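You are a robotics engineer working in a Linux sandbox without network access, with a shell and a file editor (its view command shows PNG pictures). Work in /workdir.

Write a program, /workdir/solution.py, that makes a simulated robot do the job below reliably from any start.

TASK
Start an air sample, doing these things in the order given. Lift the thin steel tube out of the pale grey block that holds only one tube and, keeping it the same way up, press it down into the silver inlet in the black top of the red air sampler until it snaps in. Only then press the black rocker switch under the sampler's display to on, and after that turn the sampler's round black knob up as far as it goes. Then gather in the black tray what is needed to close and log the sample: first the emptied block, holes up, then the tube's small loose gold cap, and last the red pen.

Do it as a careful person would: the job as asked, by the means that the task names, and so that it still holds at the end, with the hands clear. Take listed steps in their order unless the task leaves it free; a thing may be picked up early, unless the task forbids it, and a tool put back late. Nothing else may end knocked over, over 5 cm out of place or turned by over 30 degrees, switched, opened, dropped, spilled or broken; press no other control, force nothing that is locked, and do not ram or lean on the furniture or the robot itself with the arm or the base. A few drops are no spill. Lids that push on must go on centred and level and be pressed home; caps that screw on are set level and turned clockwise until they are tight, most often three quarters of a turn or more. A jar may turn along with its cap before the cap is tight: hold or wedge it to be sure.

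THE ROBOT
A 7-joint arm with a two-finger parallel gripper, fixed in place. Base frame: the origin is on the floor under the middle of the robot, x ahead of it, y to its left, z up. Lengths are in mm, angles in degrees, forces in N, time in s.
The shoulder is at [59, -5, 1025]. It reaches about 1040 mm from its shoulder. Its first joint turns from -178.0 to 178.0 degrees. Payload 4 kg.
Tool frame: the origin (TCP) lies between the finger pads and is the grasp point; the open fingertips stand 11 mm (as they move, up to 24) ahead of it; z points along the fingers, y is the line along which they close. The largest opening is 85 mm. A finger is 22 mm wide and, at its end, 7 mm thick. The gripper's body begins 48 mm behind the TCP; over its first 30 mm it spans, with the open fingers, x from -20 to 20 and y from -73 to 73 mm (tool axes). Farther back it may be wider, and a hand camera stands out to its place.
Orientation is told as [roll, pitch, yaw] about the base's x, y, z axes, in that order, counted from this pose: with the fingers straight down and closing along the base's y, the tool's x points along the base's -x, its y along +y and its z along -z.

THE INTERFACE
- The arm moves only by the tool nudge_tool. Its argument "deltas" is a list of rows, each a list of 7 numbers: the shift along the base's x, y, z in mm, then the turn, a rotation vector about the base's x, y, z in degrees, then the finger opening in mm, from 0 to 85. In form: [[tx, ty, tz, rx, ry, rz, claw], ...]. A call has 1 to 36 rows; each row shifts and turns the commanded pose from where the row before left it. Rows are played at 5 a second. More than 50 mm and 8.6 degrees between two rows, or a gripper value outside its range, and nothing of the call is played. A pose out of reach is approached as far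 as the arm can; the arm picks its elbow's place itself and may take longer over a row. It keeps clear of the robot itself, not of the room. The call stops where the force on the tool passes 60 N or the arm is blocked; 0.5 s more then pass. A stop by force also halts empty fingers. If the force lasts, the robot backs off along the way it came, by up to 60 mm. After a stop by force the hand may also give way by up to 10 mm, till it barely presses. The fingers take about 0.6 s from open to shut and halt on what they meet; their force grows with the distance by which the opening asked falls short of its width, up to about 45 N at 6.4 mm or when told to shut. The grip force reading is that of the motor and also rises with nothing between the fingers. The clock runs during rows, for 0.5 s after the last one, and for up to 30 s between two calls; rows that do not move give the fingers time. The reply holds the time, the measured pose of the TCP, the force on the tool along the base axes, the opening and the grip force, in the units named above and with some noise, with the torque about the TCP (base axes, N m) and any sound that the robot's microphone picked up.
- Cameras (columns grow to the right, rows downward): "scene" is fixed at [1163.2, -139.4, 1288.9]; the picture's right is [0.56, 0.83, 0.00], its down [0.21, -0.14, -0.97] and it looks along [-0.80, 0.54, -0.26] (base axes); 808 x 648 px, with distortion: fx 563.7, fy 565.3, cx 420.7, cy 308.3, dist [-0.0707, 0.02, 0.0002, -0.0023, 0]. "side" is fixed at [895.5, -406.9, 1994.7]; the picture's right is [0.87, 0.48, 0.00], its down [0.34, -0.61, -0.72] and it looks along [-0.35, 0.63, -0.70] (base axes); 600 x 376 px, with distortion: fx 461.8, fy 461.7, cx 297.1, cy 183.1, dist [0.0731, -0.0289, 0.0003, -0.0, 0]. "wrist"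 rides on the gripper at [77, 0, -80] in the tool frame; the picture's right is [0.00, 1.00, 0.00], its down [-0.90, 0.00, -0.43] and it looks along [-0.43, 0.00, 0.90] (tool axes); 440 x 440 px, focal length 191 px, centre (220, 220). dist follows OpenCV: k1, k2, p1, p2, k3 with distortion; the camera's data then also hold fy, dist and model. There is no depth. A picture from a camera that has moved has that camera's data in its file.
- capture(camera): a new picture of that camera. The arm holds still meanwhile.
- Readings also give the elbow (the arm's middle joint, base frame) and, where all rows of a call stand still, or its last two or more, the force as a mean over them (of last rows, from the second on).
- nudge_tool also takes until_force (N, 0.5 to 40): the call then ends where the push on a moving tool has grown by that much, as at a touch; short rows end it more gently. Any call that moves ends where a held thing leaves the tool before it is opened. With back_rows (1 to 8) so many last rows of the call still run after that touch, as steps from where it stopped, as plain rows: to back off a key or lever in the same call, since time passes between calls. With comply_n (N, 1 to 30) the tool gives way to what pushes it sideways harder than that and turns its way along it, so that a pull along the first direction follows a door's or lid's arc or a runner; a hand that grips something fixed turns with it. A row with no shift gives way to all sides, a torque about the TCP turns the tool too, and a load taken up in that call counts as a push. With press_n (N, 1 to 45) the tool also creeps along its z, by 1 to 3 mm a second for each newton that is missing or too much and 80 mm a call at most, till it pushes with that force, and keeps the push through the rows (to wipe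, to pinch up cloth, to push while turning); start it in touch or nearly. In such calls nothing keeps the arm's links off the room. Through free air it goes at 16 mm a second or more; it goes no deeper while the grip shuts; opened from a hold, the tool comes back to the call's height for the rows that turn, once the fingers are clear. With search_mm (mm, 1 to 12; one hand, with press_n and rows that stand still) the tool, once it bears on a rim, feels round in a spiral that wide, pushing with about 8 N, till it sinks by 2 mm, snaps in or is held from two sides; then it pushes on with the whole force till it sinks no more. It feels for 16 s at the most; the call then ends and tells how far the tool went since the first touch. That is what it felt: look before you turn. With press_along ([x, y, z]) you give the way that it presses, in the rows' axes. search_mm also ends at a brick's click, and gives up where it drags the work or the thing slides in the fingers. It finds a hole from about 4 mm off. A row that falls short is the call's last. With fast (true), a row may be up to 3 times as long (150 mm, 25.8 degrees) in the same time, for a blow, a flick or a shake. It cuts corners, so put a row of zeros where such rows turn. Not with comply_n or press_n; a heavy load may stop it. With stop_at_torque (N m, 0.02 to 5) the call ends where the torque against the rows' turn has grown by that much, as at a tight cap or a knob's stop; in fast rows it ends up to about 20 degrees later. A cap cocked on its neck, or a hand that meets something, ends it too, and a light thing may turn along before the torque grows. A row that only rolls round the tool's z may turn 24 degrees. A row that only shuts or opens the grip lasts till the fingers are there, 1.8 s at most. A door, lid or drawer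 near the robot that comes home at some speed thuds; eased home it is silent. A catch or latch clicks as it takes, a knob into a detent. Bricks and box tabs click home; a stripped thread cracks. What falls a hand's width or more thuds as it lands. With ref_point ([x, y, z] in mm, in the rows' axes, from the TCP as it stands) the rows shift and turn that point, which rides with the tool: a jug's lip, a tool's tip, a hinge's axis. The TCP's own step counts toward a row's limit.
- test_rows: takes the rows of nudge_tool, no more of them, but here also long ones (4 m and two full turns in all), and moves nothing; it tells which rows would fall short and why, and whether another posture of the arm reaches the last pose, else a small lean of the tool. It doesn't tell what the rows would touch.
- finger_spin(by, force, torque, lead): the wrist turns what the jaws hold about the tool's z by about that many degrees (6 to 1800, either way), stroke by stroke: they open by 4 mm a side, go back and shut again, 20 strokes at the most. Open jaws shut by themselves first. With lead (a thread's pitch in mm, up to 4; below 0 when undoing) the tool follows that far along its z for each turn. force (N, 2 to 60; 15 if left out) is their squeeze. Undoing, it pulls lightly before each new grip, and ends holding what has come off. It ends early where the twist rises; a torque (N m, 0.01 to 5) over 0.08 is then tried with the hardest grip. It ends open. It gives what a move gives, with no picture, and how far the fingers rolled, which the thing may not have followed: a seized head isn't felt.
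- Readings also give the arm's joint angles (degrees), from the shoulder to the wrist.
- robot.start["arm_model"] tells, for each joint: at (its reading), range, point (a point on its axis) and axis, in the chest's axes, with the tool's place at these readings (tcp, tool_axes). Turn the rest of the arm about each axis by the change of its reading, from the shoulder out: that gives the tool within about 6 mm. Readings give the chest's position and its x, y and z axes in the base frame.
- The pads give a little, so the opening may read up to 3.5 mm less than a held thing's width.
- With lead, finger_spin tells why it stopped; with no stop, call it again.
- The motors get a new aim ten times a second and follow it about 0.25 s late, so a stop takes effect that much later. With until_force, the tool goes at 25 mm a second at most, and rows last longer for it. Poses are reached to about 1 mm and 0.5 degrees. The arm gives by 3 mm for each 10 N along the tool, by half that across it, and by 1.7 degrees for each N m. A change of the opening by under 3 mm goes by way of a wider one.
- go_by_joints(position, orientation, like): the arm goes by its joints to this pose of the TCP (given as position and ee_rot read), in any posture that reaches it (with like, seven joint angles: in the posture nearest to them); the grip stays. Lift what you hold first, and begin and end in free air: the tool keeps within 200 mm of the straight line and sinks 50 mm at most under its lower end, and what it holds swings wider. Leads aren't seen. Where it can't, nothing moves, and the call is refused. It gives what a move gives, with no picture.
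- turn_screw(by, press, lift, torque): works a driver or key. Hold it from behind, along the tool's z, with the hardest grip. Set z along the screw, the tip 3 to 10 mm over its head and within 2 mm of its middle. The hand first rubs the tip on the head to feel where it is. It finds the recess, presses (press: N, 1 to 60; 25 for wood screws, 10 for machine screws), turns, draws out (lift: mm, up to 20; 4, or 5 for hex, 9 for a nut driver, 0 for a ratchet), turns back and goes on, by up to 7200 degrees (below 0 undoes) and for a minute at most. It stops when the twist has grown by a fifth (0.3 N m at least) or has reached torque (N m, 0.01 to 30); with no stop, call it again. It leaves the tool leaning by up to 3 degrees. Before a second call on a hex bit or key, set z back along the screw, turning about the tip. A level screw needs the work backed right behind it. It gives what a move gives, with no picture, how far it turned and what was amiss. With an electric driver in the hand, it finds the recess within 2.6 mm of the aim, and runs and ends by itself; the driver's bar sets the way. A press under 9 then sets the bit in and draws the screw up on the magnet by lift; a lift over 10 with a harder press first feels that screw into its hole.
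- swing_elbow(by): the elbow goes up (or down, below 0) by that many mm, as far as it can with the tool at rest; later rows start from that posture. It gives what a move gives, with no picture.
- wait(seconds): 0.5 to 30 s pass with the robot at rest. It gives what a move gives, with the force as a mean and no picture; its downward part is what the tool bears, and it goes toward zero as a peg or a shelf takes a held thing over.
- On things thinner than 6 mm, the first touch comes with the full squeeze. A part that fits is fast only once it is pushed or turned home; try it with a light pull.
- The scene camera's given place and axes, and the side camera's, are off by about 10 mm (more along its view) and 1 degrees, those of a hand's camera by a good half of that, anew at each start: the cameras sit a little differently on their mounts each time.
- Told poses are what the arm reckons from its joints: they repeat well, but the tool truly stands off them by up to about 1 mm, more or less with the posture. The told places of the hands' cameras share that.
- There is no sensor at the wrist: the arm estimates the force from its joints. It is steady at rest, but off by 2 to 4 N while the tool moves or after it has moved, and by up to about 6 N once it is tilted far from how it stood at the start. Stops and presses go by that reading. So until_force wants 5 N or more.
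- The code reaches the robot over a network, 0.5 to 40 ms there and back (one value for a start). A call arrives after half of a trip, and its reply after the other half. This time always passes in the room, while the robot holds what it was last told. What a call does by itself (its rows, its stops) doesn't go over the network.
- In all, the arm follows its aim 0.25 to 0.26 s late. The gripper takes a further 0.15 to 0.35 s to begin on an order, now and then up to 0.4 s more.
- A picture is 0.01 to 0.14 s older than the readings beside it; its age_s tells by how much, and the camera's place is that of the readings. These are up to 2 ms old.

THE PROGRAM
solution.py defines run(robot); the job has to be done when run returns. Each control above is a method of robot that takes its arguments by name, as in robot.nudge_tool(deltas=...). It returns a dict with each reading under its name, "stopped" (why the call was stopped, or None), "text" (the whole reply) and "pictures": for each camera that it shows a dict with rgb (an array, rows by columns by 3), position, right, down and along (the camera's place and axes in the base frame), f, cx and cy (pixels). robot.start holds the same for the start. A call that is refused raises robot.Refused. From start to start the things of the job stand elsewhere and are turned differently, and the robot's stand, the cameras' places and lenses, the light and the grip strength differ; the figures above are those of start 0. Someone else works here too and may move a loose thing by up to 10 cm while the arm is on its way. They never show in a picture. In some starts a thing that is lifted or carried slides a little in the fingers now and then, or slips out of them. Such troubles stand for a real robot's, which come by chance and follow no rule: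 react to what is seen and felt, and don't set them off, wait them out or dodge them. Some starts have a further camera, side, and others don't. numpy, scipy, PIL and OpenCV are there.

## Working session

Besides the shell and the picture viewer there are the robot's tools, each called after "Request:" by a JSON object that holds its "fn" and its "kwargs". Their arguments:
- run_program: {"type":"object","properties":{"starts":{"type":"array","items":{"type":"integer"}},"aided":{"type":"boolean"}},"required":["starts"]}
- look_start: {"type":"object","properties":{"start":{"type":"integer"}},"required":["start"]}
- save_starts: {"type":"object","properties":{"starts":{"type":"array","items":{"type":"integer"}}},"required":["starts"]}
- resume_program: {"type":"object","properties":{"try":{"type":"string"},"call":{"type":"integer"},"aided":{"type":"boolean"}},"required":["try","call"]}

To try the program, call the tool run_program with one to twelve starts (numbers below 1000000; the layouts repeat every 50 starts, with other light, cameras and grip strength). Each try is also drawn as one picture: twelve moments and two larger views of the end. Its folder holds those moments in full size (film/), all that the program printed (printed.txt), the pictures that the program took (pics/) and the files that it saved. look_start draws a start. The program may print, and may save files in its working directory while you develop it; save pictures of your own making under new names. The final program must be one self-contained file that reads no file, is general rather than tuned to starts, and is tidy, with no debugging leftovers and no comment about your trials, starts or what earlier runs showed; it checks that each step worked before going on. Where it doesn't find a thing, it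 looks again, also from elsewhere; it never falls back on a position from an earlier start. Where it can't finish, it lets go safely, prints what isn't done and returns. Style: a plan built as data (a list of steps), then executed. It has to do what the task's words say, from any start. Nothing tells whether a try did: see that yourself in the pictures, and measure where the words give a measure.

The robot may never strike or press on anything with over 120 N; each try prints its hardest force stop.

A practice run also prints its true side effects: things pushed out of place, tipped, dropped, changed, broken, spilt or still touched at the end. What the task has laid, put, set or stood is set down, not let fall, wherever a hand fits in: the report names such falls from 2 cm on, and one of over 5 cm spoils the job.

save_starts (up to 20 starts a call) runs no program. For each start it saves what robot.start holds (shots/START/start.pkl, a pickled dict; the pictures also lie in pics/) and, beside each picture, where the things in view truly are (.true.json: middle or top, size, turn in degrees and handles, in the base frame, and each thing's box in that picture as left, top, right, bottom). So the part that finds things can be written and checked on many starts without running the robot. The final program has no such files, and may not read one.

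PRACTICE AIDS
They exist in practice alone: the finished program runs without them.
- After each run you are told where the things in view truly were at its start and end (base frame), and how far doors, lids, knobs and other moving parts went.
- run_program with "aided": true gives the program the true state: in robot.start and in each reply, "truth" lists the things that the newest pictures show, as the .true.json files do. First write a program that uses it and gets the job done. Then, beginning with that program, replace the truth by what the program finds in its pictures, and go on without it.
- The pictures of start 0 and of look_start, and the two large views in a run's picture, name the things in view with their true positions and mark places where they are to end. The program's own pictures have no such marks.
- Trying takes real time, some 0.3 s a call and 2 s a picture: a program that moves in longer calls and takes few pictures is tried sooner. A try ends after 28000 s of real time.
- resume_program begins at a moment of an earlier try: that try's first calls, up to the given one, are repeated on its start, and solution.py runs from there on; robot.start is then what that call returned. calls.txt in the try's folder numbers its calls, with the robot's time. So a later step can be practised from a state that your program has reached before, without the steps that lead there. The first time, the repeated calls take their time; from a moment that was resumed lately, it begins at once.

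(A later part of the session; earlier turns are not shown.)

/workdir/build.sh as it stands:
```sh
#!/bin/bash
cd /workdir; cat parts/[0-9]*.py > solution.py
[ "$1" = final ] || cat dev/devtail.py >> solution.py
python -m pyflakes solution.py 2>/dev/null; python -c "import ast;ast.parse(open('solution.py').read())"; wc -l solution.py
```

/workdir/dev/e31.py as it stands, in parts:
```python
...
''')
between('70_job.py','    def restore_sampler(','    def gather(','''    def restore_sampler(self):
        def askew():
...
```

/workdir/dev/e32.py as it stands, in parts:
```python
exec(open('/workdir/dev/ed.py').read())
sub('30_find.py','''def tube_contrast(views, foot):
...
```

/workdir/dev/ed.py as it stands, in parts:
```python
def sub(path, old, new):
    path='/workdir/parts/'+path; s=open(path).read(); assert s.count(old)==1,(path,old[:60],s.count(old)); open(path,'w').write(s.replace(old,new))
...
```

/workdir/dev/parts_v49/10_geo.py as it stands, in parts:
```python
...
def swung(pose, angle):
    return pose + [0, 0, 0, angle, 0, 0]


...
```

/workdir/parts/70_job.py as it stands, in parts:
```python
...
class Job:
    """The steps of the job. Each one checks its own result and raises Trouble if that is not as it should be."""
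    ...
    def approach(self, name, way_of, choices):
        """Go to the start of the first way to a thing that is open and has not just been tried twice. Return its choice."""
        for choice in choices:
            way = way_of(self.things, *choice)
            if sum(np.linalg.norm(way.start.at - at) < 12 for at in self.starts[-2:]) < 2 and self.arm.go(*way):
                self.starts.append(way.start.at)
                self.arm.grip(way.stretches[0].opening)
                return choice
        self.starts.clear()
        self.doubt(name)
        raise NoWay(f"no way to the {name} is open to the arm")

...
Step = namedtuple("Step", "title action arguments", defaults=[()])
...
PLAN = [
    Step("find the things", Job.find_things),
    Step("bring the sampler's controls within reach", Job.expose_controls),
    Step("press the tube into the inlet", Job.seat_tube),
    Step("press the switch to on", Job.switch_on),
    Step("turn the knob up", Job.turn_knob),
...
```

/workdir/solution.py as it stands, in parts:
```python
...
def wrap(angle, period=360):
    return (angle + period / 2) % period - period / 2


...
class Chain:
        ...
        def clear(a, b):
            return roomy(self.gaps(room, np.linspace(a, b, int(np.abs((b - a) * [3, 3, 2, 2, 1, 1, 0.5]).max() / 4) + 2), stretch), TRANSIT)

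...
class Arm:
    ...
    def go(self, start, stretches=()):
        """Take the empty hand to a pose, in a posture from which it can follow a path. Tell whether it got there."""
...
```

View /workdir/dev/a.png

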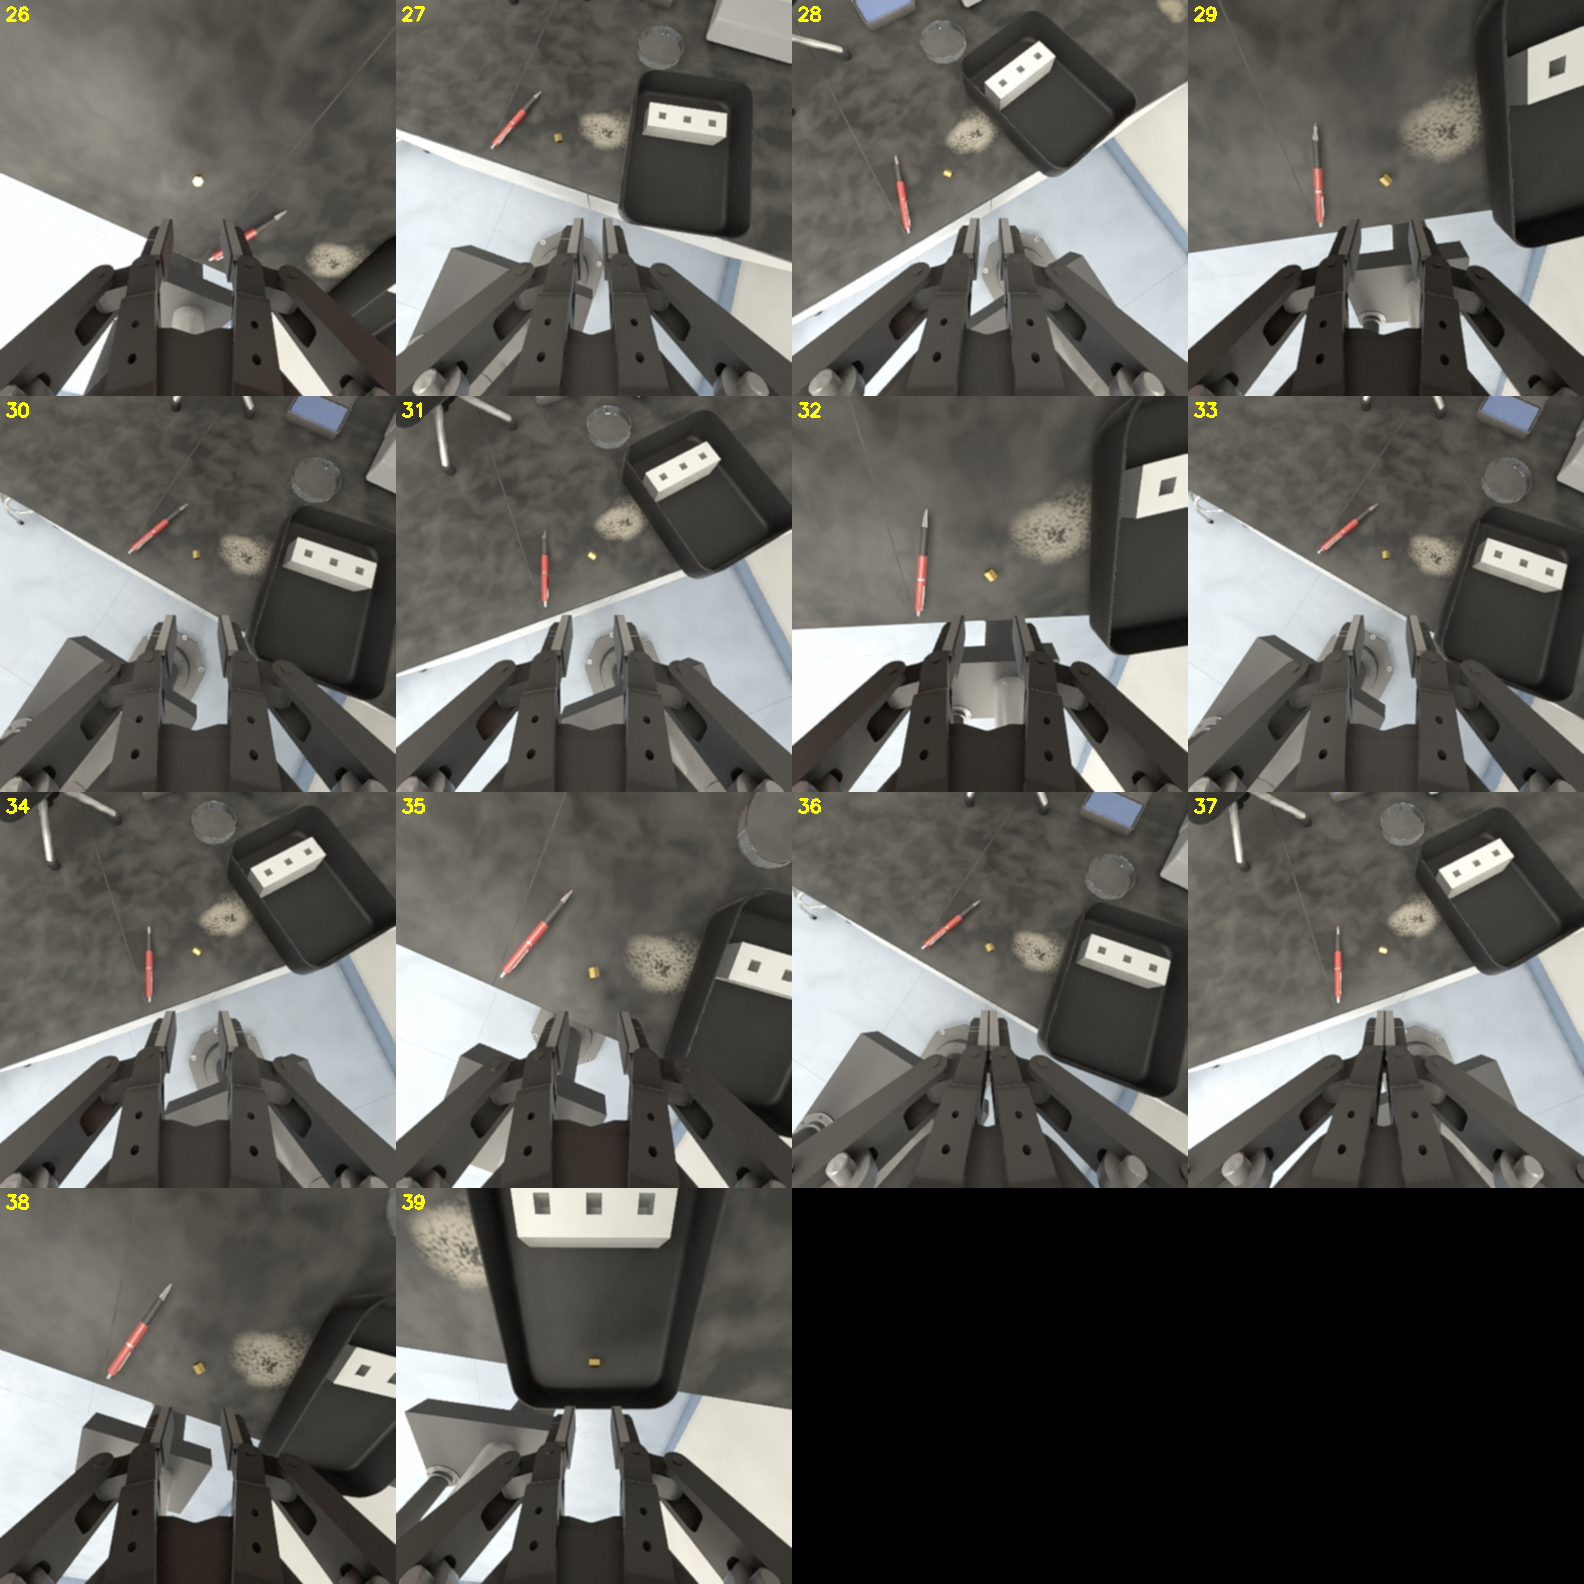

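```bash
cd /workdir; sed -n 1,140p parts/10_geo.py
```

```text
# ---------------------------------------------------------------- geometry

X, Y, Z = np.eye(3)
FINGERS_DOWN = np.diag([-1.0, 1.0, -1.0])


class Tool(namedtuple("Tool", "at axes")):
    """A pose of the tool, or a stack of them: the TCP and the tool's axes as columns."""

    def shifted(self, by):
        return Tool(self.at + by, self.axes)

    def backed(self, distance):
        return self.shifted(-distance * self.axes[..., 2])

    def turned(self, axis, angle, about):
        rotation = turn(axis, angle)
        return Tool(about + rotation @ (self.at - about), rotation @ self.axes)

    def placed(self, pose):
        """From the frame of a thing that stands at a pose to the base frame."""
        return Tool(place(self.at, pose), attitude(pose) @ self.axes)

    def within(self, pose):
        """From the base frame to that of a thing."""
        return Tool(local(self.at, pose), attitude(pose).T @ self.axes)

    def carries(self, points):
        return self.at[..., None, :] + points @ np.swapaxes(self.axes, -1, -2)


def unit(v):
    v = np.asarray(v, float)
    return v / np.linalg.norm(v, axis=-1, keepdims=True)


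def flat(v):
    return np.asarray(v, float) * [1, 1, 0]


def at_height(p, z):
    return np.array([p[0], p[1], z], float)


def wrap(angle, period=360):
    return (angle + period / 2) % period - period / 2


def heading(angle):
    return np.array([np.cos(np.radians(angle)), np.sin(np.radians(angle)), 0.0])


def bearing(v):
    return np.degrees(np.arctan2(v[1], v[0]))


def turn(axis, angle):
    """Rotation matrix, or a stack of them, about an axis."""
    return Rotation.from_rotvec(np.multiply.outer(angle, axis), degrees=True).as_matrix()


def aim(azimuth, tilt):
    """Tool axes with the fingers tilted from straight down toward an azimuth, camera on that side."""
    return turn(Z, azimuth) @ turn(Y, 180 - tilt) @ turn(Z, 180)


def posed(point, yaw=0.0, pitch=0.0):
    """The pose of a thing: its place, its turn about the upright, and then its lean about the x and y axes."""
    return np.r_[point, yaw, heading(yaw + 90)[:2] * pitch]


def swung(pose, angle):
    return pose + [0, 0, 0, angle, 0, 0]


def leans(pose):
    return pose[4:].any()


def attitude(pose):
    return turn([*pose[4:], 0], 1) @ turn(Z, pose[3]) if leans(pose) else turn(Z, pose[3])


def place(points, pose):
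    """Points of a thing that stands at a pose, in the base frame."""
    return np.asarray(points, float) @ attitude(pose).T + pose[:3]


def local(points, pose):
    return (points - pose[:3]) @ attitude(pose)


def twist(start, end):
    """The rotation vector that takes one set of axes to another."""
    return Rotation.from_matrix(end @ np.swapaxes(start, -1, -2)).as_rotvec(degrees=True)


def glide(poses, step, angle):
    """The stack of tool poses along straight lines through the given ones, at most step and angle apart."""
    points, axes = [poses[0].at[None]], [poses[0].axes[None]]
    for start, end in zip(poses, poses[1:]):
        shift, spin = end.at - start.at, twist(start.axes, end.axes)
        count = int(max(np.linalg.norm(shift) / step, np.linalg.norm(spin) / angle)) + 1
        shares = np.arange(1, count + 1) / count
        points.append(start.at + np.outer(shares, shift))
        axes.append(turn(spin, shares) @ start.axes)
    return Tool(np.vstack(points), np.vstack(axes))


def fingertip(opening):
    """How far the fingertips stand ahead of the TCP."""
    return np.sqrt(57.15 ** 2 - (opening / 2 - 5.7) ** 2) - 32.85


def outline(corners, spacing, margin=0.12):
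    """Samples along a flat convex polygon: rows of (point, direction along it, direction inward)."""
    corners = np.asarray(corners, float)
    rows = []
    for a, b in zip(corners, np.roll(corners, -1, 0)):
        along, inward = unit(b - a), corners.mean(0) - a
        inward = unit(inward - along * (inward @ along))
        count = max(2, round(np.linalg.norm(b - a) / spacing))
        rows += [(a + (b - a) * share, along, inward) for share in np.linspace(margin, 1 - margin, count)]
    return np.array(rows)


def rectangle(half_x, half_y, z, x=0.0):
    return [[x - half_x, -half_y, z], [x + half_x, -half_y, z], [x + half_x, half_y, z], [x - half_x, half_y, z]]


def hexagon(across_flats, z):
    return [heading(angle) * across_flats / np.sqrt(3) + Z * z for angle in range(0, 360, 60)]


def placed_edges(edges, pose):
    moved = edges @ attitude(pose).T
    moved[:, 0] += pose[:3]
    return moved
```

```bash
cd /workdir; python - <<'E'
exec(open('dev/ed.py').read())
sub('10_geo.py','''        return self.at[..., None, :] + points @ np.swapaxes(self.axes, -1, -2)
''','''        return self.at[..., None, :] + points @ np.swapaxes(self.axes, -1, -2)

    def is_like(self, other):
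        """Whether another pose is near this one and shuts the fingers along much the same line."""
        return np.linalg.norm(self.at - other.at) < 12 and abs(self.axes[:, 1] @ other.axes[:, 1]) > 0.8
''')
sub('70_job.py','''            if sum(np.linalg.norm(way.start.at - at) < 12 for at in self.starts[-2:]) < 2 and self.arm.go(*way):
                self.starts.append(way.start.at)
''','''            if sum(map(way.start.is_like, self.starts[-2:])) < 2 and self.arm.go(*way):
                self.starts.append(way.start)
''')
E
./build.sh
cat >> solution.py <<'E'
_find = Job.find_things
def _forced(job):
    _find(job)
    if job.robot.start.get('truth') is not None and FORCE(job):
        job.doubted.clear(); job.things['block'] = swung(job.things['block'], 180) if job.robot.start['truth'] and True else job.things['block']
FORCE = lambda job: True
PLAN[0] = Step("find the things", _forced)
E
grep -o "block=\[[^]]*\]" runs/052_start95/trace.txt | head -2; cat runs/052_start95/printed.txt | head -20
```

```text
1815 solution.py
block=[0.0, 781.9, 852.0, 257.7, 0.0, 0.0]
block=[0.0, 781.9, 852.0, 257.7, 0.0, 0.0]
press the tube into the inlet: the tube is not in the block
press the tube into the inlet: not found: standing tube
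press the tube into the inlet: not found: standing tube
press the tube into the inlet: not found: standing tube
press the tube into the inlet: not found: standing tube
press the tube into the inlet: not found: standing tube
press the tube into the inlet: not found: standing tube
press the tube into the inlet: not found: standing tube
press the tube into the inlet: not found: standing tube
press the tube into the inlet: not found: standing tube
press the tube into the inlet: not found: standing tube
press the tube into the inlet: not found: standing tube
Not done: press the tube into the inlet; press the switch to on; turn the knob up; turn the sampler back as it stood; make sure that the tube is still seated; put the block in the tray; put the cap in the tray; put the pen in the tray; make sure that the tube has stayed seated; take the hand clear
```

```bash
cd /workdir; ./build.sh
cat >> solution.py <<'E'
_find = Job.find_things
def _forced(job):
    _find(job)
    job.doubted.clear()
    if abs(wrap(job.things['block'][3] - 257.7)) > 90: job.things['block'] = swung(job.things['block'], 180)
PLAN[0] = Step("find the things", _forced)
E
```

```text
1815 solution.py
```

Request:
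{"fn": "run_program", "kwargs": {"starts": [95,145], "aided": true}}

```text
start 95: the program ran to its end; ended at 594 s after 309 calls; force stops 0; side effects: none; picture: runs/053_start95/film.png
truly, at the start (base frame, mm): air sampler middle [343.0, 711.0, 1025.0], turned 86.0 degrees; sampler switch middle [430.0, 654.0, 1026.0], turned to -11.0 degrees (shut -11.0, open 11.0); flow knob middle [439.0, 744.0, 1026.0], turned to -0.0 degrees (shut 0.0, open 180.0); tube block middle [1.0, 781.0, 867.0], turned 78.0 degrees; black tray top [503.0, 147.0, 854.0], turned 148.0 degrees; tube cap middle [191.0, 516.0, 858.0], turned -45.0 degrees; pen middle [304.0, 438.0, 857.0], turned -125.0 degrees; black tray middle [503.0, 147.0, 877.0], turned 148.0 degrees
truly, at the end (base frame, mm): air sampler middle [342.0, 714.0, 1025.0], turned 85.0 degrees; sampler switch middle [428.0, 656.0, 1027.0], turned to 11.0 degrees (shut -11.0, open 11.0); flow knob middle [439.0, 745.0, 1026.0], turned to 179.9 degrees (shut 0.0, open 180.0); tube block middle [484.0, 119.0, 871.0], turned -32.0 degrees; black tray top [500.0, 149.0, 854.0], turned 148.0 degrees; tube cap middle [421.0, 197.0, 862.0], turned -61.0 degrees; pen middle [523.0, 179.0, 861.0], turned 148.0 degrees
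truly, parts that move: sampler switch turns from -11 (shut) to 11 (open) degrees: -11 at the start, -11 to 11 on the way, 11 at the end; flow knob turns from 0 (shut) to 180 (open) degrees: -0 at the start, -0 to 180 on the way, 179.9 at the end; lab balance tare button slides from 0 (shut) to 2 (open) mm: -0 at the start, -0 to -0 on the way, -0 at the end
press the tube into the inlet: the tube is not in the block
The job is done.

start 145: the program ran to its end; ended at 890 s after 484 calls; force stops 0; side effects: none; picture: runs/053_start145/film.png
truly, at the start (base frame, mm): air sampler middle [343.0, 711.0, 1025.0], turned 86.0 degrees; sampler switch middle [430.0, 654.0, 1026.0], turned to -11.0 degrees (shut -11.0, open 11.0); flow knob middle [439.0, 744.0, 1026.0], turned to -0.0 degrees (shut 0.0, open 180.0); tube block middle [1.0, 781.0, 867.0], turned 78.0 degrees; black tray top [503.0, 147.0, 854.0], turned 148.0 degrees; tube cap middle [191.0, 516.0, 858.0], turned -45.0 degrees; pen middle [304.0, 438.0, 857.0], turned -125.0 degrees; black tray middle [503.0, 147.0, 877.0], turned 148.0 degrees
truly, at the end (base frame, mm): air sampler middle [338.0, 720.0, 1025.0], turned 85.0 degrees; sampler switch middle [425.0, 663.0, 1027.0], turned to 11.0 degrees (shut -11.0, open 11.0); flow knob middle [435.0, 752.0, 1026.0], turned to 180.0 degrees (shut 0.0, open 180.0); tube block middle [486.0, 121.0, 871.0], turned -31.0 degrees; black tray top [503.0, 147.0, 854.0], turned 148.0 degrees; tube cap middle [426.0, 195.0, 862.0], turned -32.0 degrees; pen middle [524.0, 180.0, 861.0], turned 149.0 degrees
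truly, parts that move: sampler switch turns from -11 (shut) to 11 (open) degrees: -11 at the start, -11 to 11 on the way, 11 at the end; flow knob turns from 0 (shut) to 180 (open) degrees: -0 at the start, -0 to 180 on the way, 180 at the end; lab balance side door slides from 0 (shut) to 108 (open) mm: 0 at the start, 0 to 0 on the way, 0 at the end; lab balance tare button slides from 0 (shut) to 2 (open) mm: -0 at the start, -0 to -0 on the way, -0 at the end
press the tube into the inlet: the tube is not in the block
press the tube into the inlet: not found: standing tube
put the block in the tray: stopped in row 3: the held thing left the tool; the commanded pose is now the measured one
put the cap in the tray: stopped in row 16: the held thing left the tool; the commanded pose is now the measured one
The job is done.
```

```bash
cd /workdir; ./build.sh
```

```text
1815 solution.py
```

Request:
{"fn": "run_program", "kwargs": {"starts": [95,240,241,242,243,244,245,246,247,248,249,295]}}

```text
start 95: the program ran to its end; ended at 546 s after 286 calls; force stops 0; side effects: none; picture: runs/054_start95/film.png
truly, at the start (base frame, mm): air sampler middle [343.0, 711.0, 1025.0], turned 86.0 degrees; sampler switch middle [430.0, 654.0, 1026.0], turned to -11.0 degrees (shut -11.0, open 11.0); flow knob middle [439.0, 744.0, 1026.0], turned to -0.0 degrees (shut 0.0, open 180.0); tube block middle [1.0, 781.0, 867.0], turned 78.0 degrees; black tray top [503.0, 147.0, 854.0], turned 148.0 degrees; tube cap middle [191.0, 516.0, 858.0], turned -45.0 degrees; pen middle [304.0, 438.0, 857.0], turned -125.0 degrees; black tray middle [503.0, 147.0, 877.0], turned 148.0 degrees
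truly, at the end (base frame, mm): air sampler middle [337.0, 720.0, 1025.0], turned 86.0 degrees; sampler switch middle [425.0, 663.0, 1027.0], turned to 11.0 degrees (shut -11.0, open 11.0); flow knob middle [434.0, 752.0, 1026.0], turned to 180.0 degrees (shut 0.0, open 180.0); tube block middle [486.0, 119.0, 871.0], turned -32.0 degrees; black tray top [503.0, 147.0, 854.0], turned 148.0 degrees; tube cap middle [426.0, 193.0, 862.0], turned -8.0 degrees; pen middle [525.0, 179.0, 861.0], turned 148.0 degrees
truly, parts that move: sampler switch turns from -11 (shut) to 11 (open) degrees: -11 at the start, -11 to 11 on the way, 11 at the end; flow knob turns from 0 (shut) to 180 (open) degrees: -0 at the start, -0 to 180 on the way, 180 at the end; lab balance tare button slides from 0 (shut) to 2 (open) mm: -0 at the start, -0 to -0 on the way, -0 at the end; lab balance side door slides from 0 (shut) to 108 (open) mm: 0 at the start, 0 to 0 on the way, 0 at the end
The job is done.

start 240: the program ran to its end; ended at 368 s after 196 calls; force stops 0; side effects: none; picture: runs/054_start240/film.png
truly, at the start (base frame, mm): air sampler middle [434.0, 660.0, 1025.0], turned 13.0 degrees; sampler switch middle [405.0, 560.0, 1026.0], turned to -11.0 degrees (shut -11.0, open 11.0); flow knob middle [494.0, 577.0, 1026.0], turned to -0.0 degrees (shut 0.0, open 180.0); tube block middle [164.0, 621.0, 867.0], turned 133.0 degrees; black tray top [574.0, 136.0, 854.0], turned 127.0 degrees; tube cap middle [226.0, 481.0, 858.0], turned -45.0 degrees; pen middle [342.0, 369.0, 857.0], turned -132.0 degrees; black tray middle [574.0, 136.0, 877.0], turned 127.0 degrees
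truly, at the end (base frame, mm): air sampler middle [434.0, 660.0, 1025.0], turned 13.0 degrees; sampler switch middle [405.0, 559.0, 1027.0], turned to 11.0 degrees (shut -11.0, open 11.0); flow knob middle [494.0, 577.0, 1026.0], turned to 180.0 degrees (shut 0.0, open 180.0); tube block middle [549.0, 118.0, 871.0], turned 128.0 degrees; black tray top [574.0, 136.0, 854.0], turned 127.0 degrees; pen middle [605.0, 159.0, 862.0], turned 128.0 degrees
truly, parts that move: sampler switch turns from -11 (shut) to 11 (open) degrees: -11 at the start, -11 to 11 on the way, 11 at the end; flow knob turns from 0 (shut) to 180 (open) degrees: -0 at the start, -0 to 180 on the way, 180 at the end; sample drawer slides from 0 (shut) to 360 (open) mm: 0 at the start, 0 to 0 on the way, 0 at the end; record drawer slides from 0 (shut) to 360 (open) mm: 0 at the start, 0 to 0 on the way, 0 at the end; lab balance tare button slides from 0 (shut) to 2 (open) mm: -0 at the start, -0 to -0 on the way, -0 at the end; safety drawer slides from 0 (shut) to 360 (open) mm: 0 at the start, 0 to 0 on the way, 0 at the end; lab balance side door slides from 0 (shut) to 108 (open) mm: 0 at the start, 0 to 0 on the way, 0 at the end
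put the pen in the tray: the pen is not where it was
put the pen in the tray: the pen is not where it was
The job is done.

start 241: the program ran to its end; ended at 384 s after 213 calls; force stops 0; side effects: none; picture: runs/054_start241/film.png
truly, at the start (base frame, mm): air sampler middle [456.0, 657.0, 1025.0], turned 36.0 degrees; sampler switch middle [469.0, 554.0, 1026.0], turned to -11.0 degrees (shut -11.0, open 11.0); flow knob middle [544.0, 604.0, 1026.0], turned to -0.0 degrees (shut 0.0, open 180.0); tube block middle [203.0, 640.0, 867.0], turned 9.0 degrees; black tray top [474.0, 247.0, 854.0], turned -45.0 degrees; tube cap middle [226.0, 481.0, 858.0], turned -45.0 degrees; pen middle [218.0, 343.0, 857.0], turned 113.0 degrees; black tray middle [474.0, 247.0, 877.0], turned -45.0 degrees
truly, at the end (base frame, mm): air sampler middle [459.0, 657.0, 1025.0], turned 36.0 degrees; sampler switch middle [472.0, 553.0, 1027.0], turned to 11.0 degrees (shut -11.0, open 11.0); flow knob middle [547.0, 604.0, 1026.0], turned to 180.0 degrees (shut 0.0, open 180.0); tube block middle [450.0, 224.0, 871.0], turned -44.0 degrees; black tray top [474.0, 248.0, 854.0], turned -45.0 degrees; tube cap middle [407.0, 309.0, 862.0], turned -26.0 degrees; pen middle [500.0, 275.0, 861.0], turned 135.0 degrees
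truly, parts that move: sampler switch turns from -11 (shut) to 11 (open) degrees: -11 at the start, -11 to 11 on the way, 11 at the end; flow knob turns from 0 (shut) to 180 (open) degrees: -0 at the start, -0 to 180 on the way, 180 at the end; lab balance tare button slides from 0 (shut) to 2 (open) mm: -0 at the start, -0 to -0 on the way, -0 at the end; lab balance side door slides from 0 (shut) to 108 (open) mm: 0 at the start, 0 to 0 on the way, 0 at the end
press the switch to on: the sampler is not where it was
The job is done.

start 242: the program ran to its end; ended at 320 s after 172 calls; force stops 0; side effects: none; picture: runs/054_start242/film.png
truly, at the start (base frame, mm): air sampler middle [795.0, 189.0, 1025.0], turned -57.0 degrees; sampler switch middle [691.0, 182.0, 1026.0], turned to -11.0 degrees (shut -11.0, open 11.0); flow knob middle [737.0, 105.0, 1026.0], turned to -0.0 degrees (shut 0.0, open 180.0); tube block middle [496.0, 450.0, 867.0], turned 87.0 degrees; black tray top [480.0, -182.0, 854.0], turned -170.0 degrees; tube cap middle [500.0, 230.0, 858.0], turned -90.0 degrees; pen middle [457.0, 119.0, 857.0], turned -17.0 degrees; black tray middle [480.0, -182.0, 877.0], turned -170.0 degrees; petri dish middle [690.0, -90.0, 859.0], turned -90.0 degrees; safety drawer middle [543.0, -245.0, 719.0], slid to 0.0 (shut 0.0, open 360.0)
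truly, at the end (base frame, mm): air sampler middle [795.0, 189.0, 1025.0], turned -57.0 degrees; sampler switch middle [691.0, 182.0, 1027.0], turned to 11.0 degrees (shut -11.0, open 11.0); flow knob middle [737.0, 105.0, 1026.0], turned to 179.9 degrees (shut 0.0, open 180.0); tube block middle [538.0, -172.0, 871.0], turned 100.0 degrees; black tray top [480.0, -182.0, 854.0], turned -170.0 degrees; tube cap middle [391.0, -199.0, 862.0], turned -82.0 degrees; pen middle [463.0, -185.0, 861.0], turned -81.0 degrees; sorbent tube middle [782.0, 181.0, 1246.0], turned 79.0 degrees
truly, parts that move: sampler switch turns from -11 (shut) to 11 (open) degrees: -11 at the start, -11 to 11 on the way, 11 at the end; flow knob turns from 0 (shut) to 180 (open) degrees: -0 at the start, -0 to 179.9 on the way, 179.9 at the end; safety drawer slides from 0 (shut) to 360 (open) mm: 0 at the start, 0 to 0 on the way, 0 at the end; lab balance tare button slides from 0 (shut) to 2 (open) mm: -0 at the start, -0 to -0 on the way, -0 at the end; record drawer slides from 0 (shut) to 360 (open) mm: 0 at the start, 0 to 0 on the way, 0 at the end; sample drawer slides from 0 (shut) to 360 (open) mm: 0 at the start, 0 to 0 on the way, 0 at the end; lab balance side door slides from 0 (shut) to 108 (open) mm: 0 at the start, 0 to 0 on the way, 0 at the end
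put the block in the tray: the hand met something
The job is done.

start 243: the program ran to its end; ended at 297 s after 160 calls; force stops 0; side effects: none; picture: runs/054_start243/film.png
truly, at the start (base frame, mm): air sampler middle [520.0, 645.0, 1025.0], turned -43.0 degrees; sampler switch middle [421.0, 613.0, 1026.0], turned to -11.0 degrees (shut -11.0, open 11.0); flow knob middle [484.0, 549.0, 1026.0], turned to -0.0 degrees (shut 0.0, open 180.0); tube block middle [129.0, 667.0, 867.0], turned 107.0 degrees; black tray top [650.0, 101.0, 854.0], turned -136.0 degrees; tube cap middle [297.0, 481.0, 858.0], turned -45.0 degrees; pen middle [344.0, 368.0, 857.0], turned -69.0 degrees; black tray middle [650.0, 101.0, 877.0], turned -136.0 degrees
truly, at the end (base frame, mm): air sampler middle [520.0, 645.0, 1025.0], turned -43.0 degrees; sampler switch middle [421.0, 613.0, 1027.0], turned to 11.0 degrees (shut -11.0, open 11.0); flow knob middle [484.0, 549.0, 1026.0], turned to 180.0 degrees (shut 0.0, open 180.0); tube block middle [690.0, 141.0, 871.0], turned 134.0 degrees; black tray top [650.0, 101.0, 854.0], turned -136.0 degrees; tube cap middle [583.0, 39.0, 862.0], turned -33.0 degrees; pen middle [635.0, 90.0, 861.0], turned -46.0 degrees
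truly, parts that move: sampler switch turns from -11 (shut) to 11 (open) degrees: -11 at the start, -11 to 11 on the way, 11 at the end; flow knob turns from 0 (shut) to 180 (open) degrees: -0 at the start, -0 to 180 on the way, 180 at the end; record drawer slides from 0 (shut) to 360 (open) mm: 0 at the start, 0 to 0 on the way, 0 at the end; sample drawer slides from 0 (shut) to 360 (open) mm: 0 at the start, 0 to 0 on the way, 0 at the end; safety drawer slides from 0 (shut) to 360 (open) mm: 0 at the start, 0 to 0 on the way, 0 at the end; lab balance tare button slides from 0 (shut) to 2 (open) mm: -0 at the start, -0 to -0 on the way, -0 at the end; lab balance side door slides from 0 (shut) to 108 (open) mm: 0 at the start, 0 to 0 on the way, 0 at the end; cloth drawer slides from 0 (shut) to 360 (open) mm: 0 at the start, 0 to 0 on the way, 0 at the end
The job is done.

start 244: the program ran to its end; ended at 394 s after 208 calls; force stops 0; side effects: none; picture: runs/054_start244/film.png
truly, at the start (base frame, mm): air sampler middle [396.0, 726.0, 1025.0], turned -20.0 degrees; sampler switch middle [318.0, 658.0, 1026.0], turned to -11.0 degrees (shut -11.0, open 11.0); flow knob middle [401.0, 624.0, 1026.0], turned to -0.0 degrees (shut 0.0, open 180.0); tube block middle [62.0, 795.0, 867.0], turned 164.0 degrees; black tray top [598.0, 214.0, 854.0], turned 31.0 degrees; tube cap middle [226.0, 552.0, 858.0], turned -45.0 degrees; pen middle [303.0, 465.0, 857.0], turned 149.0 degrees; black tray middle [598.0, 214.0, 877.0], turned 31.0 degrees
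truly, at the end (base frame, mm): air sampler middle [397.0, 726.0, 1025.0], turned -20.0 degrees; sampler switch middle [318.0, 658.0, 1027.0], turned to 11.0 degrees (shut -11.0, open 11.0); flow knob middle [402.0, 624.0, 1026.0], turned to 180.0 degrees (shut 0.0, open 180.0); tube block middle [550.0, 183.0, 871.0], turned 121.0 degrees; black tray top [598.0, 214.0, 854.0], turned 31.0 degrees; tube cap middle [639.0, 239.0, 862.0], turned -51.0 degrees; pen middle [612.0, 221.0, 861.0], turned 120.0 degrees
truly, parts that move: sampler switch turns from -11 (shut) to 11 (open) degrees: -11 at the start, -11 to 11 on the way, 11 at the end; flow knob turns from 0 (shut) to 180 (open) degrees: -0 at the start, -0 to 180 on the way, 180 at the end; record drawer slides from 0 (shut) to 360 (open) mm: 0 at the start, 0 to 0 on the way, 0 at the end; sample drawer slides from 0 (shut) to 360 (open) mm: 0 at the start, 0 to 0 on the way, 0 at the end; safety drawer slides from 0 (shut) to 360 (open) mm: 0 at the start, 0 to 0 on the way, 0 at the end; lab balance tare button slides from 0 (shut) to 2 (open) mm: -0 at the start, -0 to -0 on the way, -0 at the end; lab balance side door slides from 0 (shut) to 108 (open) mm: 0 at the start, 0 to 0 on the way, 0 at the end; cloth drawer slides from 0 (shut) to 360 (open) mm: 0 at the start, 0 to 0 on the way, 0 at the end
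put the block in the tray: stopped in row 8: the held thing left the tool; the commanded pose is now the measured one
The job is done.

start 245: the program ran to its end; ended at 542 s after 275 calls; force stops 0; side effects: none; picture: runs/054_start245/film.png
truly, at the start (base frame, mm): air sampler middle [343.0, 711.0, 1025.0], turned 86.0 degrees; sampler switch middle [430.0, 654.0, 1026.0], turned to -11.0 degrees (shut -11.0, open 11.0); flow knob middle [439.0, 744.0, 1026.0], turned to -0.0 degrees (shut 0.0, open 180.0); tube block middle [1.0, 781.0, 867.0], turned 78.0 degrees; black tray top [503.0, 147.0, 854.0], turned 148.0 degrees; tube cap middle [191.0, 516.0, 858.0], turned -45.0 degrees; pen middle [304.0, 438.0, 857.0], turned -125.0 degrees; black tray middle [503.0, 147.0, 877.0], turned 148.0 degrees
truly, at the end (base frame, mm): air sampler middle [344.0, 714.0, 1025.0], turned 85.0 degrees; sampler switch middle [431.0, 656.0, 1027.0], turned to 11.0 degrees (shut -11.0, open 11.0); flow knob middle [442.0, 746.0, 1026.0], turned to 180.0 degrees (shut 0.0, open 180.0); tube block middle [487.0, 121.0, 871.0], turned -32.0 degrees; black tray top [501.0, 149.0, 854.0], turned 148.0 degrees; tube cap middle [425.0, 195.0, 862.0], turned -81.0 degrees; pen middle [525.0, 181.0, 861.0], turned 149.0 degrees
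truly, parts that move: sampler switch turns from -11 (shut) to 11 (open) degrees: -11 at the start, -11 to 11 on the way, 11 at the end; flow knob turns from 0 (shut) to 180 (open) degrees: -0 at the start, -0 to 180 on the way, 180 at the end; lab balance tare button slides from 0 (shut) to 2 (open) mm: -0 at the start, -0 to -0 on the way, -0 at the end; lab balance side door slides from 0 (shut) to 108 (open) mm: 0 at the start, 0 to 0 on the way, 0 at the end
The job is done.

start 246: the program ran to its end; ended at 395 s after 210 calls; force stops 0; side effects: none; picture: runs/054_start246/film.png
truly, at the start (base frame, mm): air sampler middle [626.0, 123.0, 1025.0], turned -21.0 degrees; sampler switch middle [548.0, 55.0, 1026.0], turned to -11.0 degrees (shut -11.0, open 11.0); flow knob middle [631.0, 21.0, 1026.0], turned to -0.0 degrees (shut 0.0, open 180.0); tube block middle [541.0, 407.0, 867.0], turned -179.0 degrees; black tray top [426.0, -178.0, 854.0], turned -175.0 degrees; tube cap middle [450.0, 180.0, 858.0], turned -90.0 degrees; pen middle [353.0, 153.0, 857.0], turned -87.0 degrees; black tray middle [426.0, -178.0, 877.0], turned -175.0 degrees; petri dish middle [640.0, -140.0, 859.0], turned -90.0 degrees; ink pad middle [820.0, -80.0, 860.0], turned -90.0 degrees; lab balance tare button middle [761.0, -380.0, 913.0], slid to -0.0 (shut 0.0, open 2.0)
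truly, at the end (base frame, mm): air sampler middle [626.0, 123.0, 1025.0], turned -20.0 degrees; sampler switch middle [548.0, 55.0, 1027.0], turned to 11.0 degrees (shut -11.0, open 11.0); flow knob middle [631.0, 21.0, 1026.0], turned to 180.0 degrees (shut 0.0, open 180.0); tube block middle [368.0, -182.0, 871.0], turned -86.0 degrees; black tray top [426.0, -178.0, 854.0], turned -176.0 degrees; tube cap middle [472.0, -173.0, 862.0], turned -115.0 degrees; pen middle [439.0, -177.0, 861.0], turned -86.0 degrees; sorbent tube middle [621.0, 109.0, 1246.0], turned 154.0 degrees; black tray middle [426.0, -178.0, 877.0], turned -176.0 degrees
truly, parts that move: sampler switch turns from -11 (shut) to 11 (open) degrees: -11 at the start, -11 to 11 on the way, 11 at the end; flow knob turns from 0 (shut) to 180 (open) degrees: -0 at the start, -0 to 180 on the way, 180 at the end; lab balance tare button slides from 0 (shut) to 2 (open) mm: -0 at the start, -0 to -0 on the way, -0 at the end; record drawer slides from 0 (shut) to 360 (open) mm: 0 at the start, 0 to 0 on the way, 0 at the end; lab balance side door slides from 0 (shut) to 108 (open) mm: 0 at the start, 0 to 0 on the way, 0 at the end
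put the block in the tray: stopped in row 12: the held thing left the tool; the commanded pose is now the measured one
The job is done.

start 247: the program ran to its end; ended at 302 s after 163 calls; force stops 0; side effects: none; picture: runs/054_start247/film.png
truly, at the start (base frame, mm): air sampler middle [406.0, 518.0, 1025.0], turned -59.0 degrees; sampler switch middle [302.0, 514.0, 1026.0], turned to -11.0 degrees (shut -11.0, open 11.0); flow knob middle [347.0, 435.0, 1026.0], turned to -0.0 degrees (shut 0.0, open 180.0); tube block middle [126.0, 611.0, 867.0], turned 3.0 degrees; black tray top [413.0, 144.0, 854.0], turned 135.0 degrees; tube cap middle [226.0, 410.0, 858.0], turned -45.0 degrees; pen middle [253.0, 341.0, 857.0], turned 62.0 degrees; black tray middle [413.0, 144.0, 877.0], turned 135.0 degrees; petri dish middle [587.0, 318.0, 859.0], turned -45.0 degrees; safety drawer middle [592.0, 104.0, 719.0], slid to 0.0 (shut 0.0, open 360.0)
truly, at the end (base frame, mm): air sampler middle [406.0, 518.0, 1025.0], turned -58.0 degrees; sampler switch middle [302.0, 513.0, 1027.0], turned to 11.0 degrees (shut -11.0, open 11.0); flow knob middle [347.0, 435.0, 1026.0], turned to 180.0 degrees (shut 0.0, open 180.0); tube block middle [388.0, 120.0, 871.0], turned -45.0 degrees; black tray top [412.0, 145.0, 854.0], turned 135.0 degrees; tube cap middle [347.0, 208.0, 862.0], turned 17.0 degrees; pen middle [439.0, 171.0, 861.0], turned -44.0 degrees
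truly, parts that move: sampler switch turns from -11 (shut) to 11 (open) degrees: -11 at the start, -11 to 11 on the way, 11 at the end; flow knob turns from 0 (shut) to 180 (open) degrees: -0 at the start, -0 to 180 on the way, 180 at the end; safety drawer slides from 0 (shut) to 360 (open) mm: 0 at the start, 0 to 0 on the way, 0 at the end; record drawer slides from 0 (shut) to 360 (open) mm: 0 at the start, 0 to 0 on the way, 0 at the end; sample drawer slides from 0 (shut) to 360 (open) mm: 0 at the start, 0 to 0 on the way, 0 at the end
The job is done.

start 248: the program ran to its end; ended at 792 s after 393 calls; force stops 0; side effects: none; picture: runs/054_start248/film.png
truly, at the start (base frame, mm): air sampler middle [510.0, 651.0, 1025.0], turned 149.0 degrees; sampler switch middle [601.0, 703.0, 1026.0], turned to -11.0 degrees (shut -11.0, open 11.0); flow knob middle [525.0, 752.0, 1026.0], turned to -0.0 degrees (shut 0.0, open 180.0); tube block middle [272.0, 625.0, 867.0], turned -110.0 degrees; black tray top [530.0, 268.0, 854.0], turned -41.0 degrees; tube cap middle [297.0, 481.0, 858.0], turned -45.0 degrees; pen middle [327.0, 368.0, 857.0], turned -128.0 degrees; black tray middle [530.0, 268.0, 877.0], turned -41.0 degrees
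truly, at the end (base frame, mm): air sampler middle [509.0, 645.0, 1025.0], turned 149.0 degrees; sampler switch middle [599.0, 698.0, 1027.0], turned to 11.0 degrees (shut -11.0, open 11.0); flow knob middle [523.0, 747.0, 1026.0], turned to 179.8 degrees (shut 0.0, open 180.0); tube block middle [510.0, 244.0, 871.0], turned -40.0 degrees; black tray top [530.0, 268.0, 854.0], turned -41.0 degrees; tube cap middle [461.0, 328.0, 862.0], turned -159.0 degrees; pen middle [558.0, 299.0, 860.0], turned 139.0 degrees
truly, parts that move: sampler switch turns from -11 (shut) to 11 (open) degrees: -11 at the start, -11 to 11 on the way, 11 at the end; flow knob turns from 0 (shut) to 180 (open) degrees: -0 at the start, -0 to 180 on the way, 179.8 at the end; lab balance tare button slides from 0 (shut) to 2 (open) mm: -0 at the start, -0 to -0 on the way, -0 at the end; lab balance side door slides from 0 (shut) to 108 (open) mm: 0 at the start, 0 to 0 on the way, 0 at the end
press the tube into the inlet: the tube slipped out
put the pen in the tray: the pen is not where it was
The job is done.

start 249: the program ran to its end; ended at 494 s after 259 calls; force stops 0; side effects: none; picture: runs/054_start249/film.png
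truly, at the start (base frame, mm): air sampler middle [461.0, 576.0, 1025.0], turned 82.0 degrees; sampler switch middle [545.0, 514.0, 1026.0], turned to -11.0 degrees (shut -11.0, open 11.0); flow knob middle [560.0, 603.0, 1026.0], turned to -0.0 degrees (shut 0.0, open 180.0); tube block middle [55.0, 684.0, 867.0], turned -113.0 degrees; black tray top [549.0, 57.0, 854.0], turned -122.0 degrees; tube cap middle [226.0, 410.0, 858.0], turned -45.0 degrees; pen middle [375.0, 258.0, 857.0], turned 5.0 degrees; black tray middle [549.0, 57.0, 877.0], turned -122.0 degrees
truly, at the end (base frame, mm): air sampler middle [456.0, 579.0, 1025.0], turned 82.0 degrees; sampler switch middle [540.0, 517.0, 1027.0], turned to 11.0 degrees (shut -11.0, open 11.0); flow knob middle [555.0, 605.0, 1026.0], turned to 180.0 degrees (shut 0.0, open 180.0); tube block middle [581.0, 107.0, 871.0], turned 147.0 degrees; black tray top [549.0, 57.0, 854.0], turned -122.0 degrees; tube cap middle [500.0, -18.0, 862.0], turned -32.0 degrees; pen middle [537.0, 36.0, 860.0], turned -35.0 degrees
truly, parts that move: sampler switch turns from -11 (shut) to 11 (open) degrees: -11 at the start, -11 to 11 on the way, 11 at the end; flow knob turns from 0 (shut) to 180 (open) degrees: -0 at the start, -0 to 180 on the way, 180 at the end; lab balance tare button slides from 0 (shut) to 2 (open) mm: -0 at the start, -0 to -0 on the way, -0 at the end; lab balance side door slides from 0 (shut) to 108 (open) mm: 0 at the start, 0 to 0 on the way, 0 at the end
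The job is done.

start 295: the program ran to its end; ended at 543 s after 282 calls; force stops 0; side effects: none; picture: runs/054_start295/film.png
truly, at the start (base frame, mm): air sampler middle [343.0, 711.0, 1025.0], turned 86.0 degrees; sampler switch middle [430.0, 654.0, 1026.0], turned to -11.0 degrees (shut -11.0, open 11.0); flow knob middle [439.0, 744.0, 1026.0], turned to -0.0 degrees (shut 0.0, open 180.0); tube block middle [1.0, 781.0, 867.0], turned 78.0 degrees; black tray top [503.0, 147.0, 854.0], turned 148.0 degrees; tube cap middle [191.0, 516.0, 858.0], turned -45.0 degrees; pen middle [304.0, 438.0, 857.0], turned -125.0 degrees; black tray middle [503.0, 147.0, 877.0], turned 148.0 degrees
truly, at the end (base frame, mm): air sampler middle [342.0, 709.0, 1025.0], turned 86.0 degrees; sampler switch middle [430.0, 653.0, 1027.0], turned to 11.0 degrees (shut -11.0, open 11.0); flow knob middle [439.0, 742.0, 1026.0], turned to 180.0 degrees (shut 0.0, open 180.0); tube block middle [484.0, 119.0, 871.0], turned -31.0 degrees; black tray top [503.0, 147.0, 854.0], turned 148.0 degrees; tube cap middle [426.0, 192.0, 862.0], turned -80.0 degrees; pen middle [523.0, 181.0, 861.0], turned 148.0 degrees
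truly, parts that move: sampler switch turns from -11 (shut) to 11 (open) degrees: -11 at the start, -11 to 11 on the way, 11 at the end; flow knob turns from 0 (shut) to 180 (open) degrees: -0 at the start, -0 to 180 on the way, 180 at the end; lab balance tare button slides from 0 (shut) to 2 (open) mm: -0 at the start, -0 to -0 on the way, -0 at the end; lab balance side door slides from 0 (shut) to 108 (open) mm: 0 at the start, 0 to 0 on the way, 0 at the end
The job is done.
```

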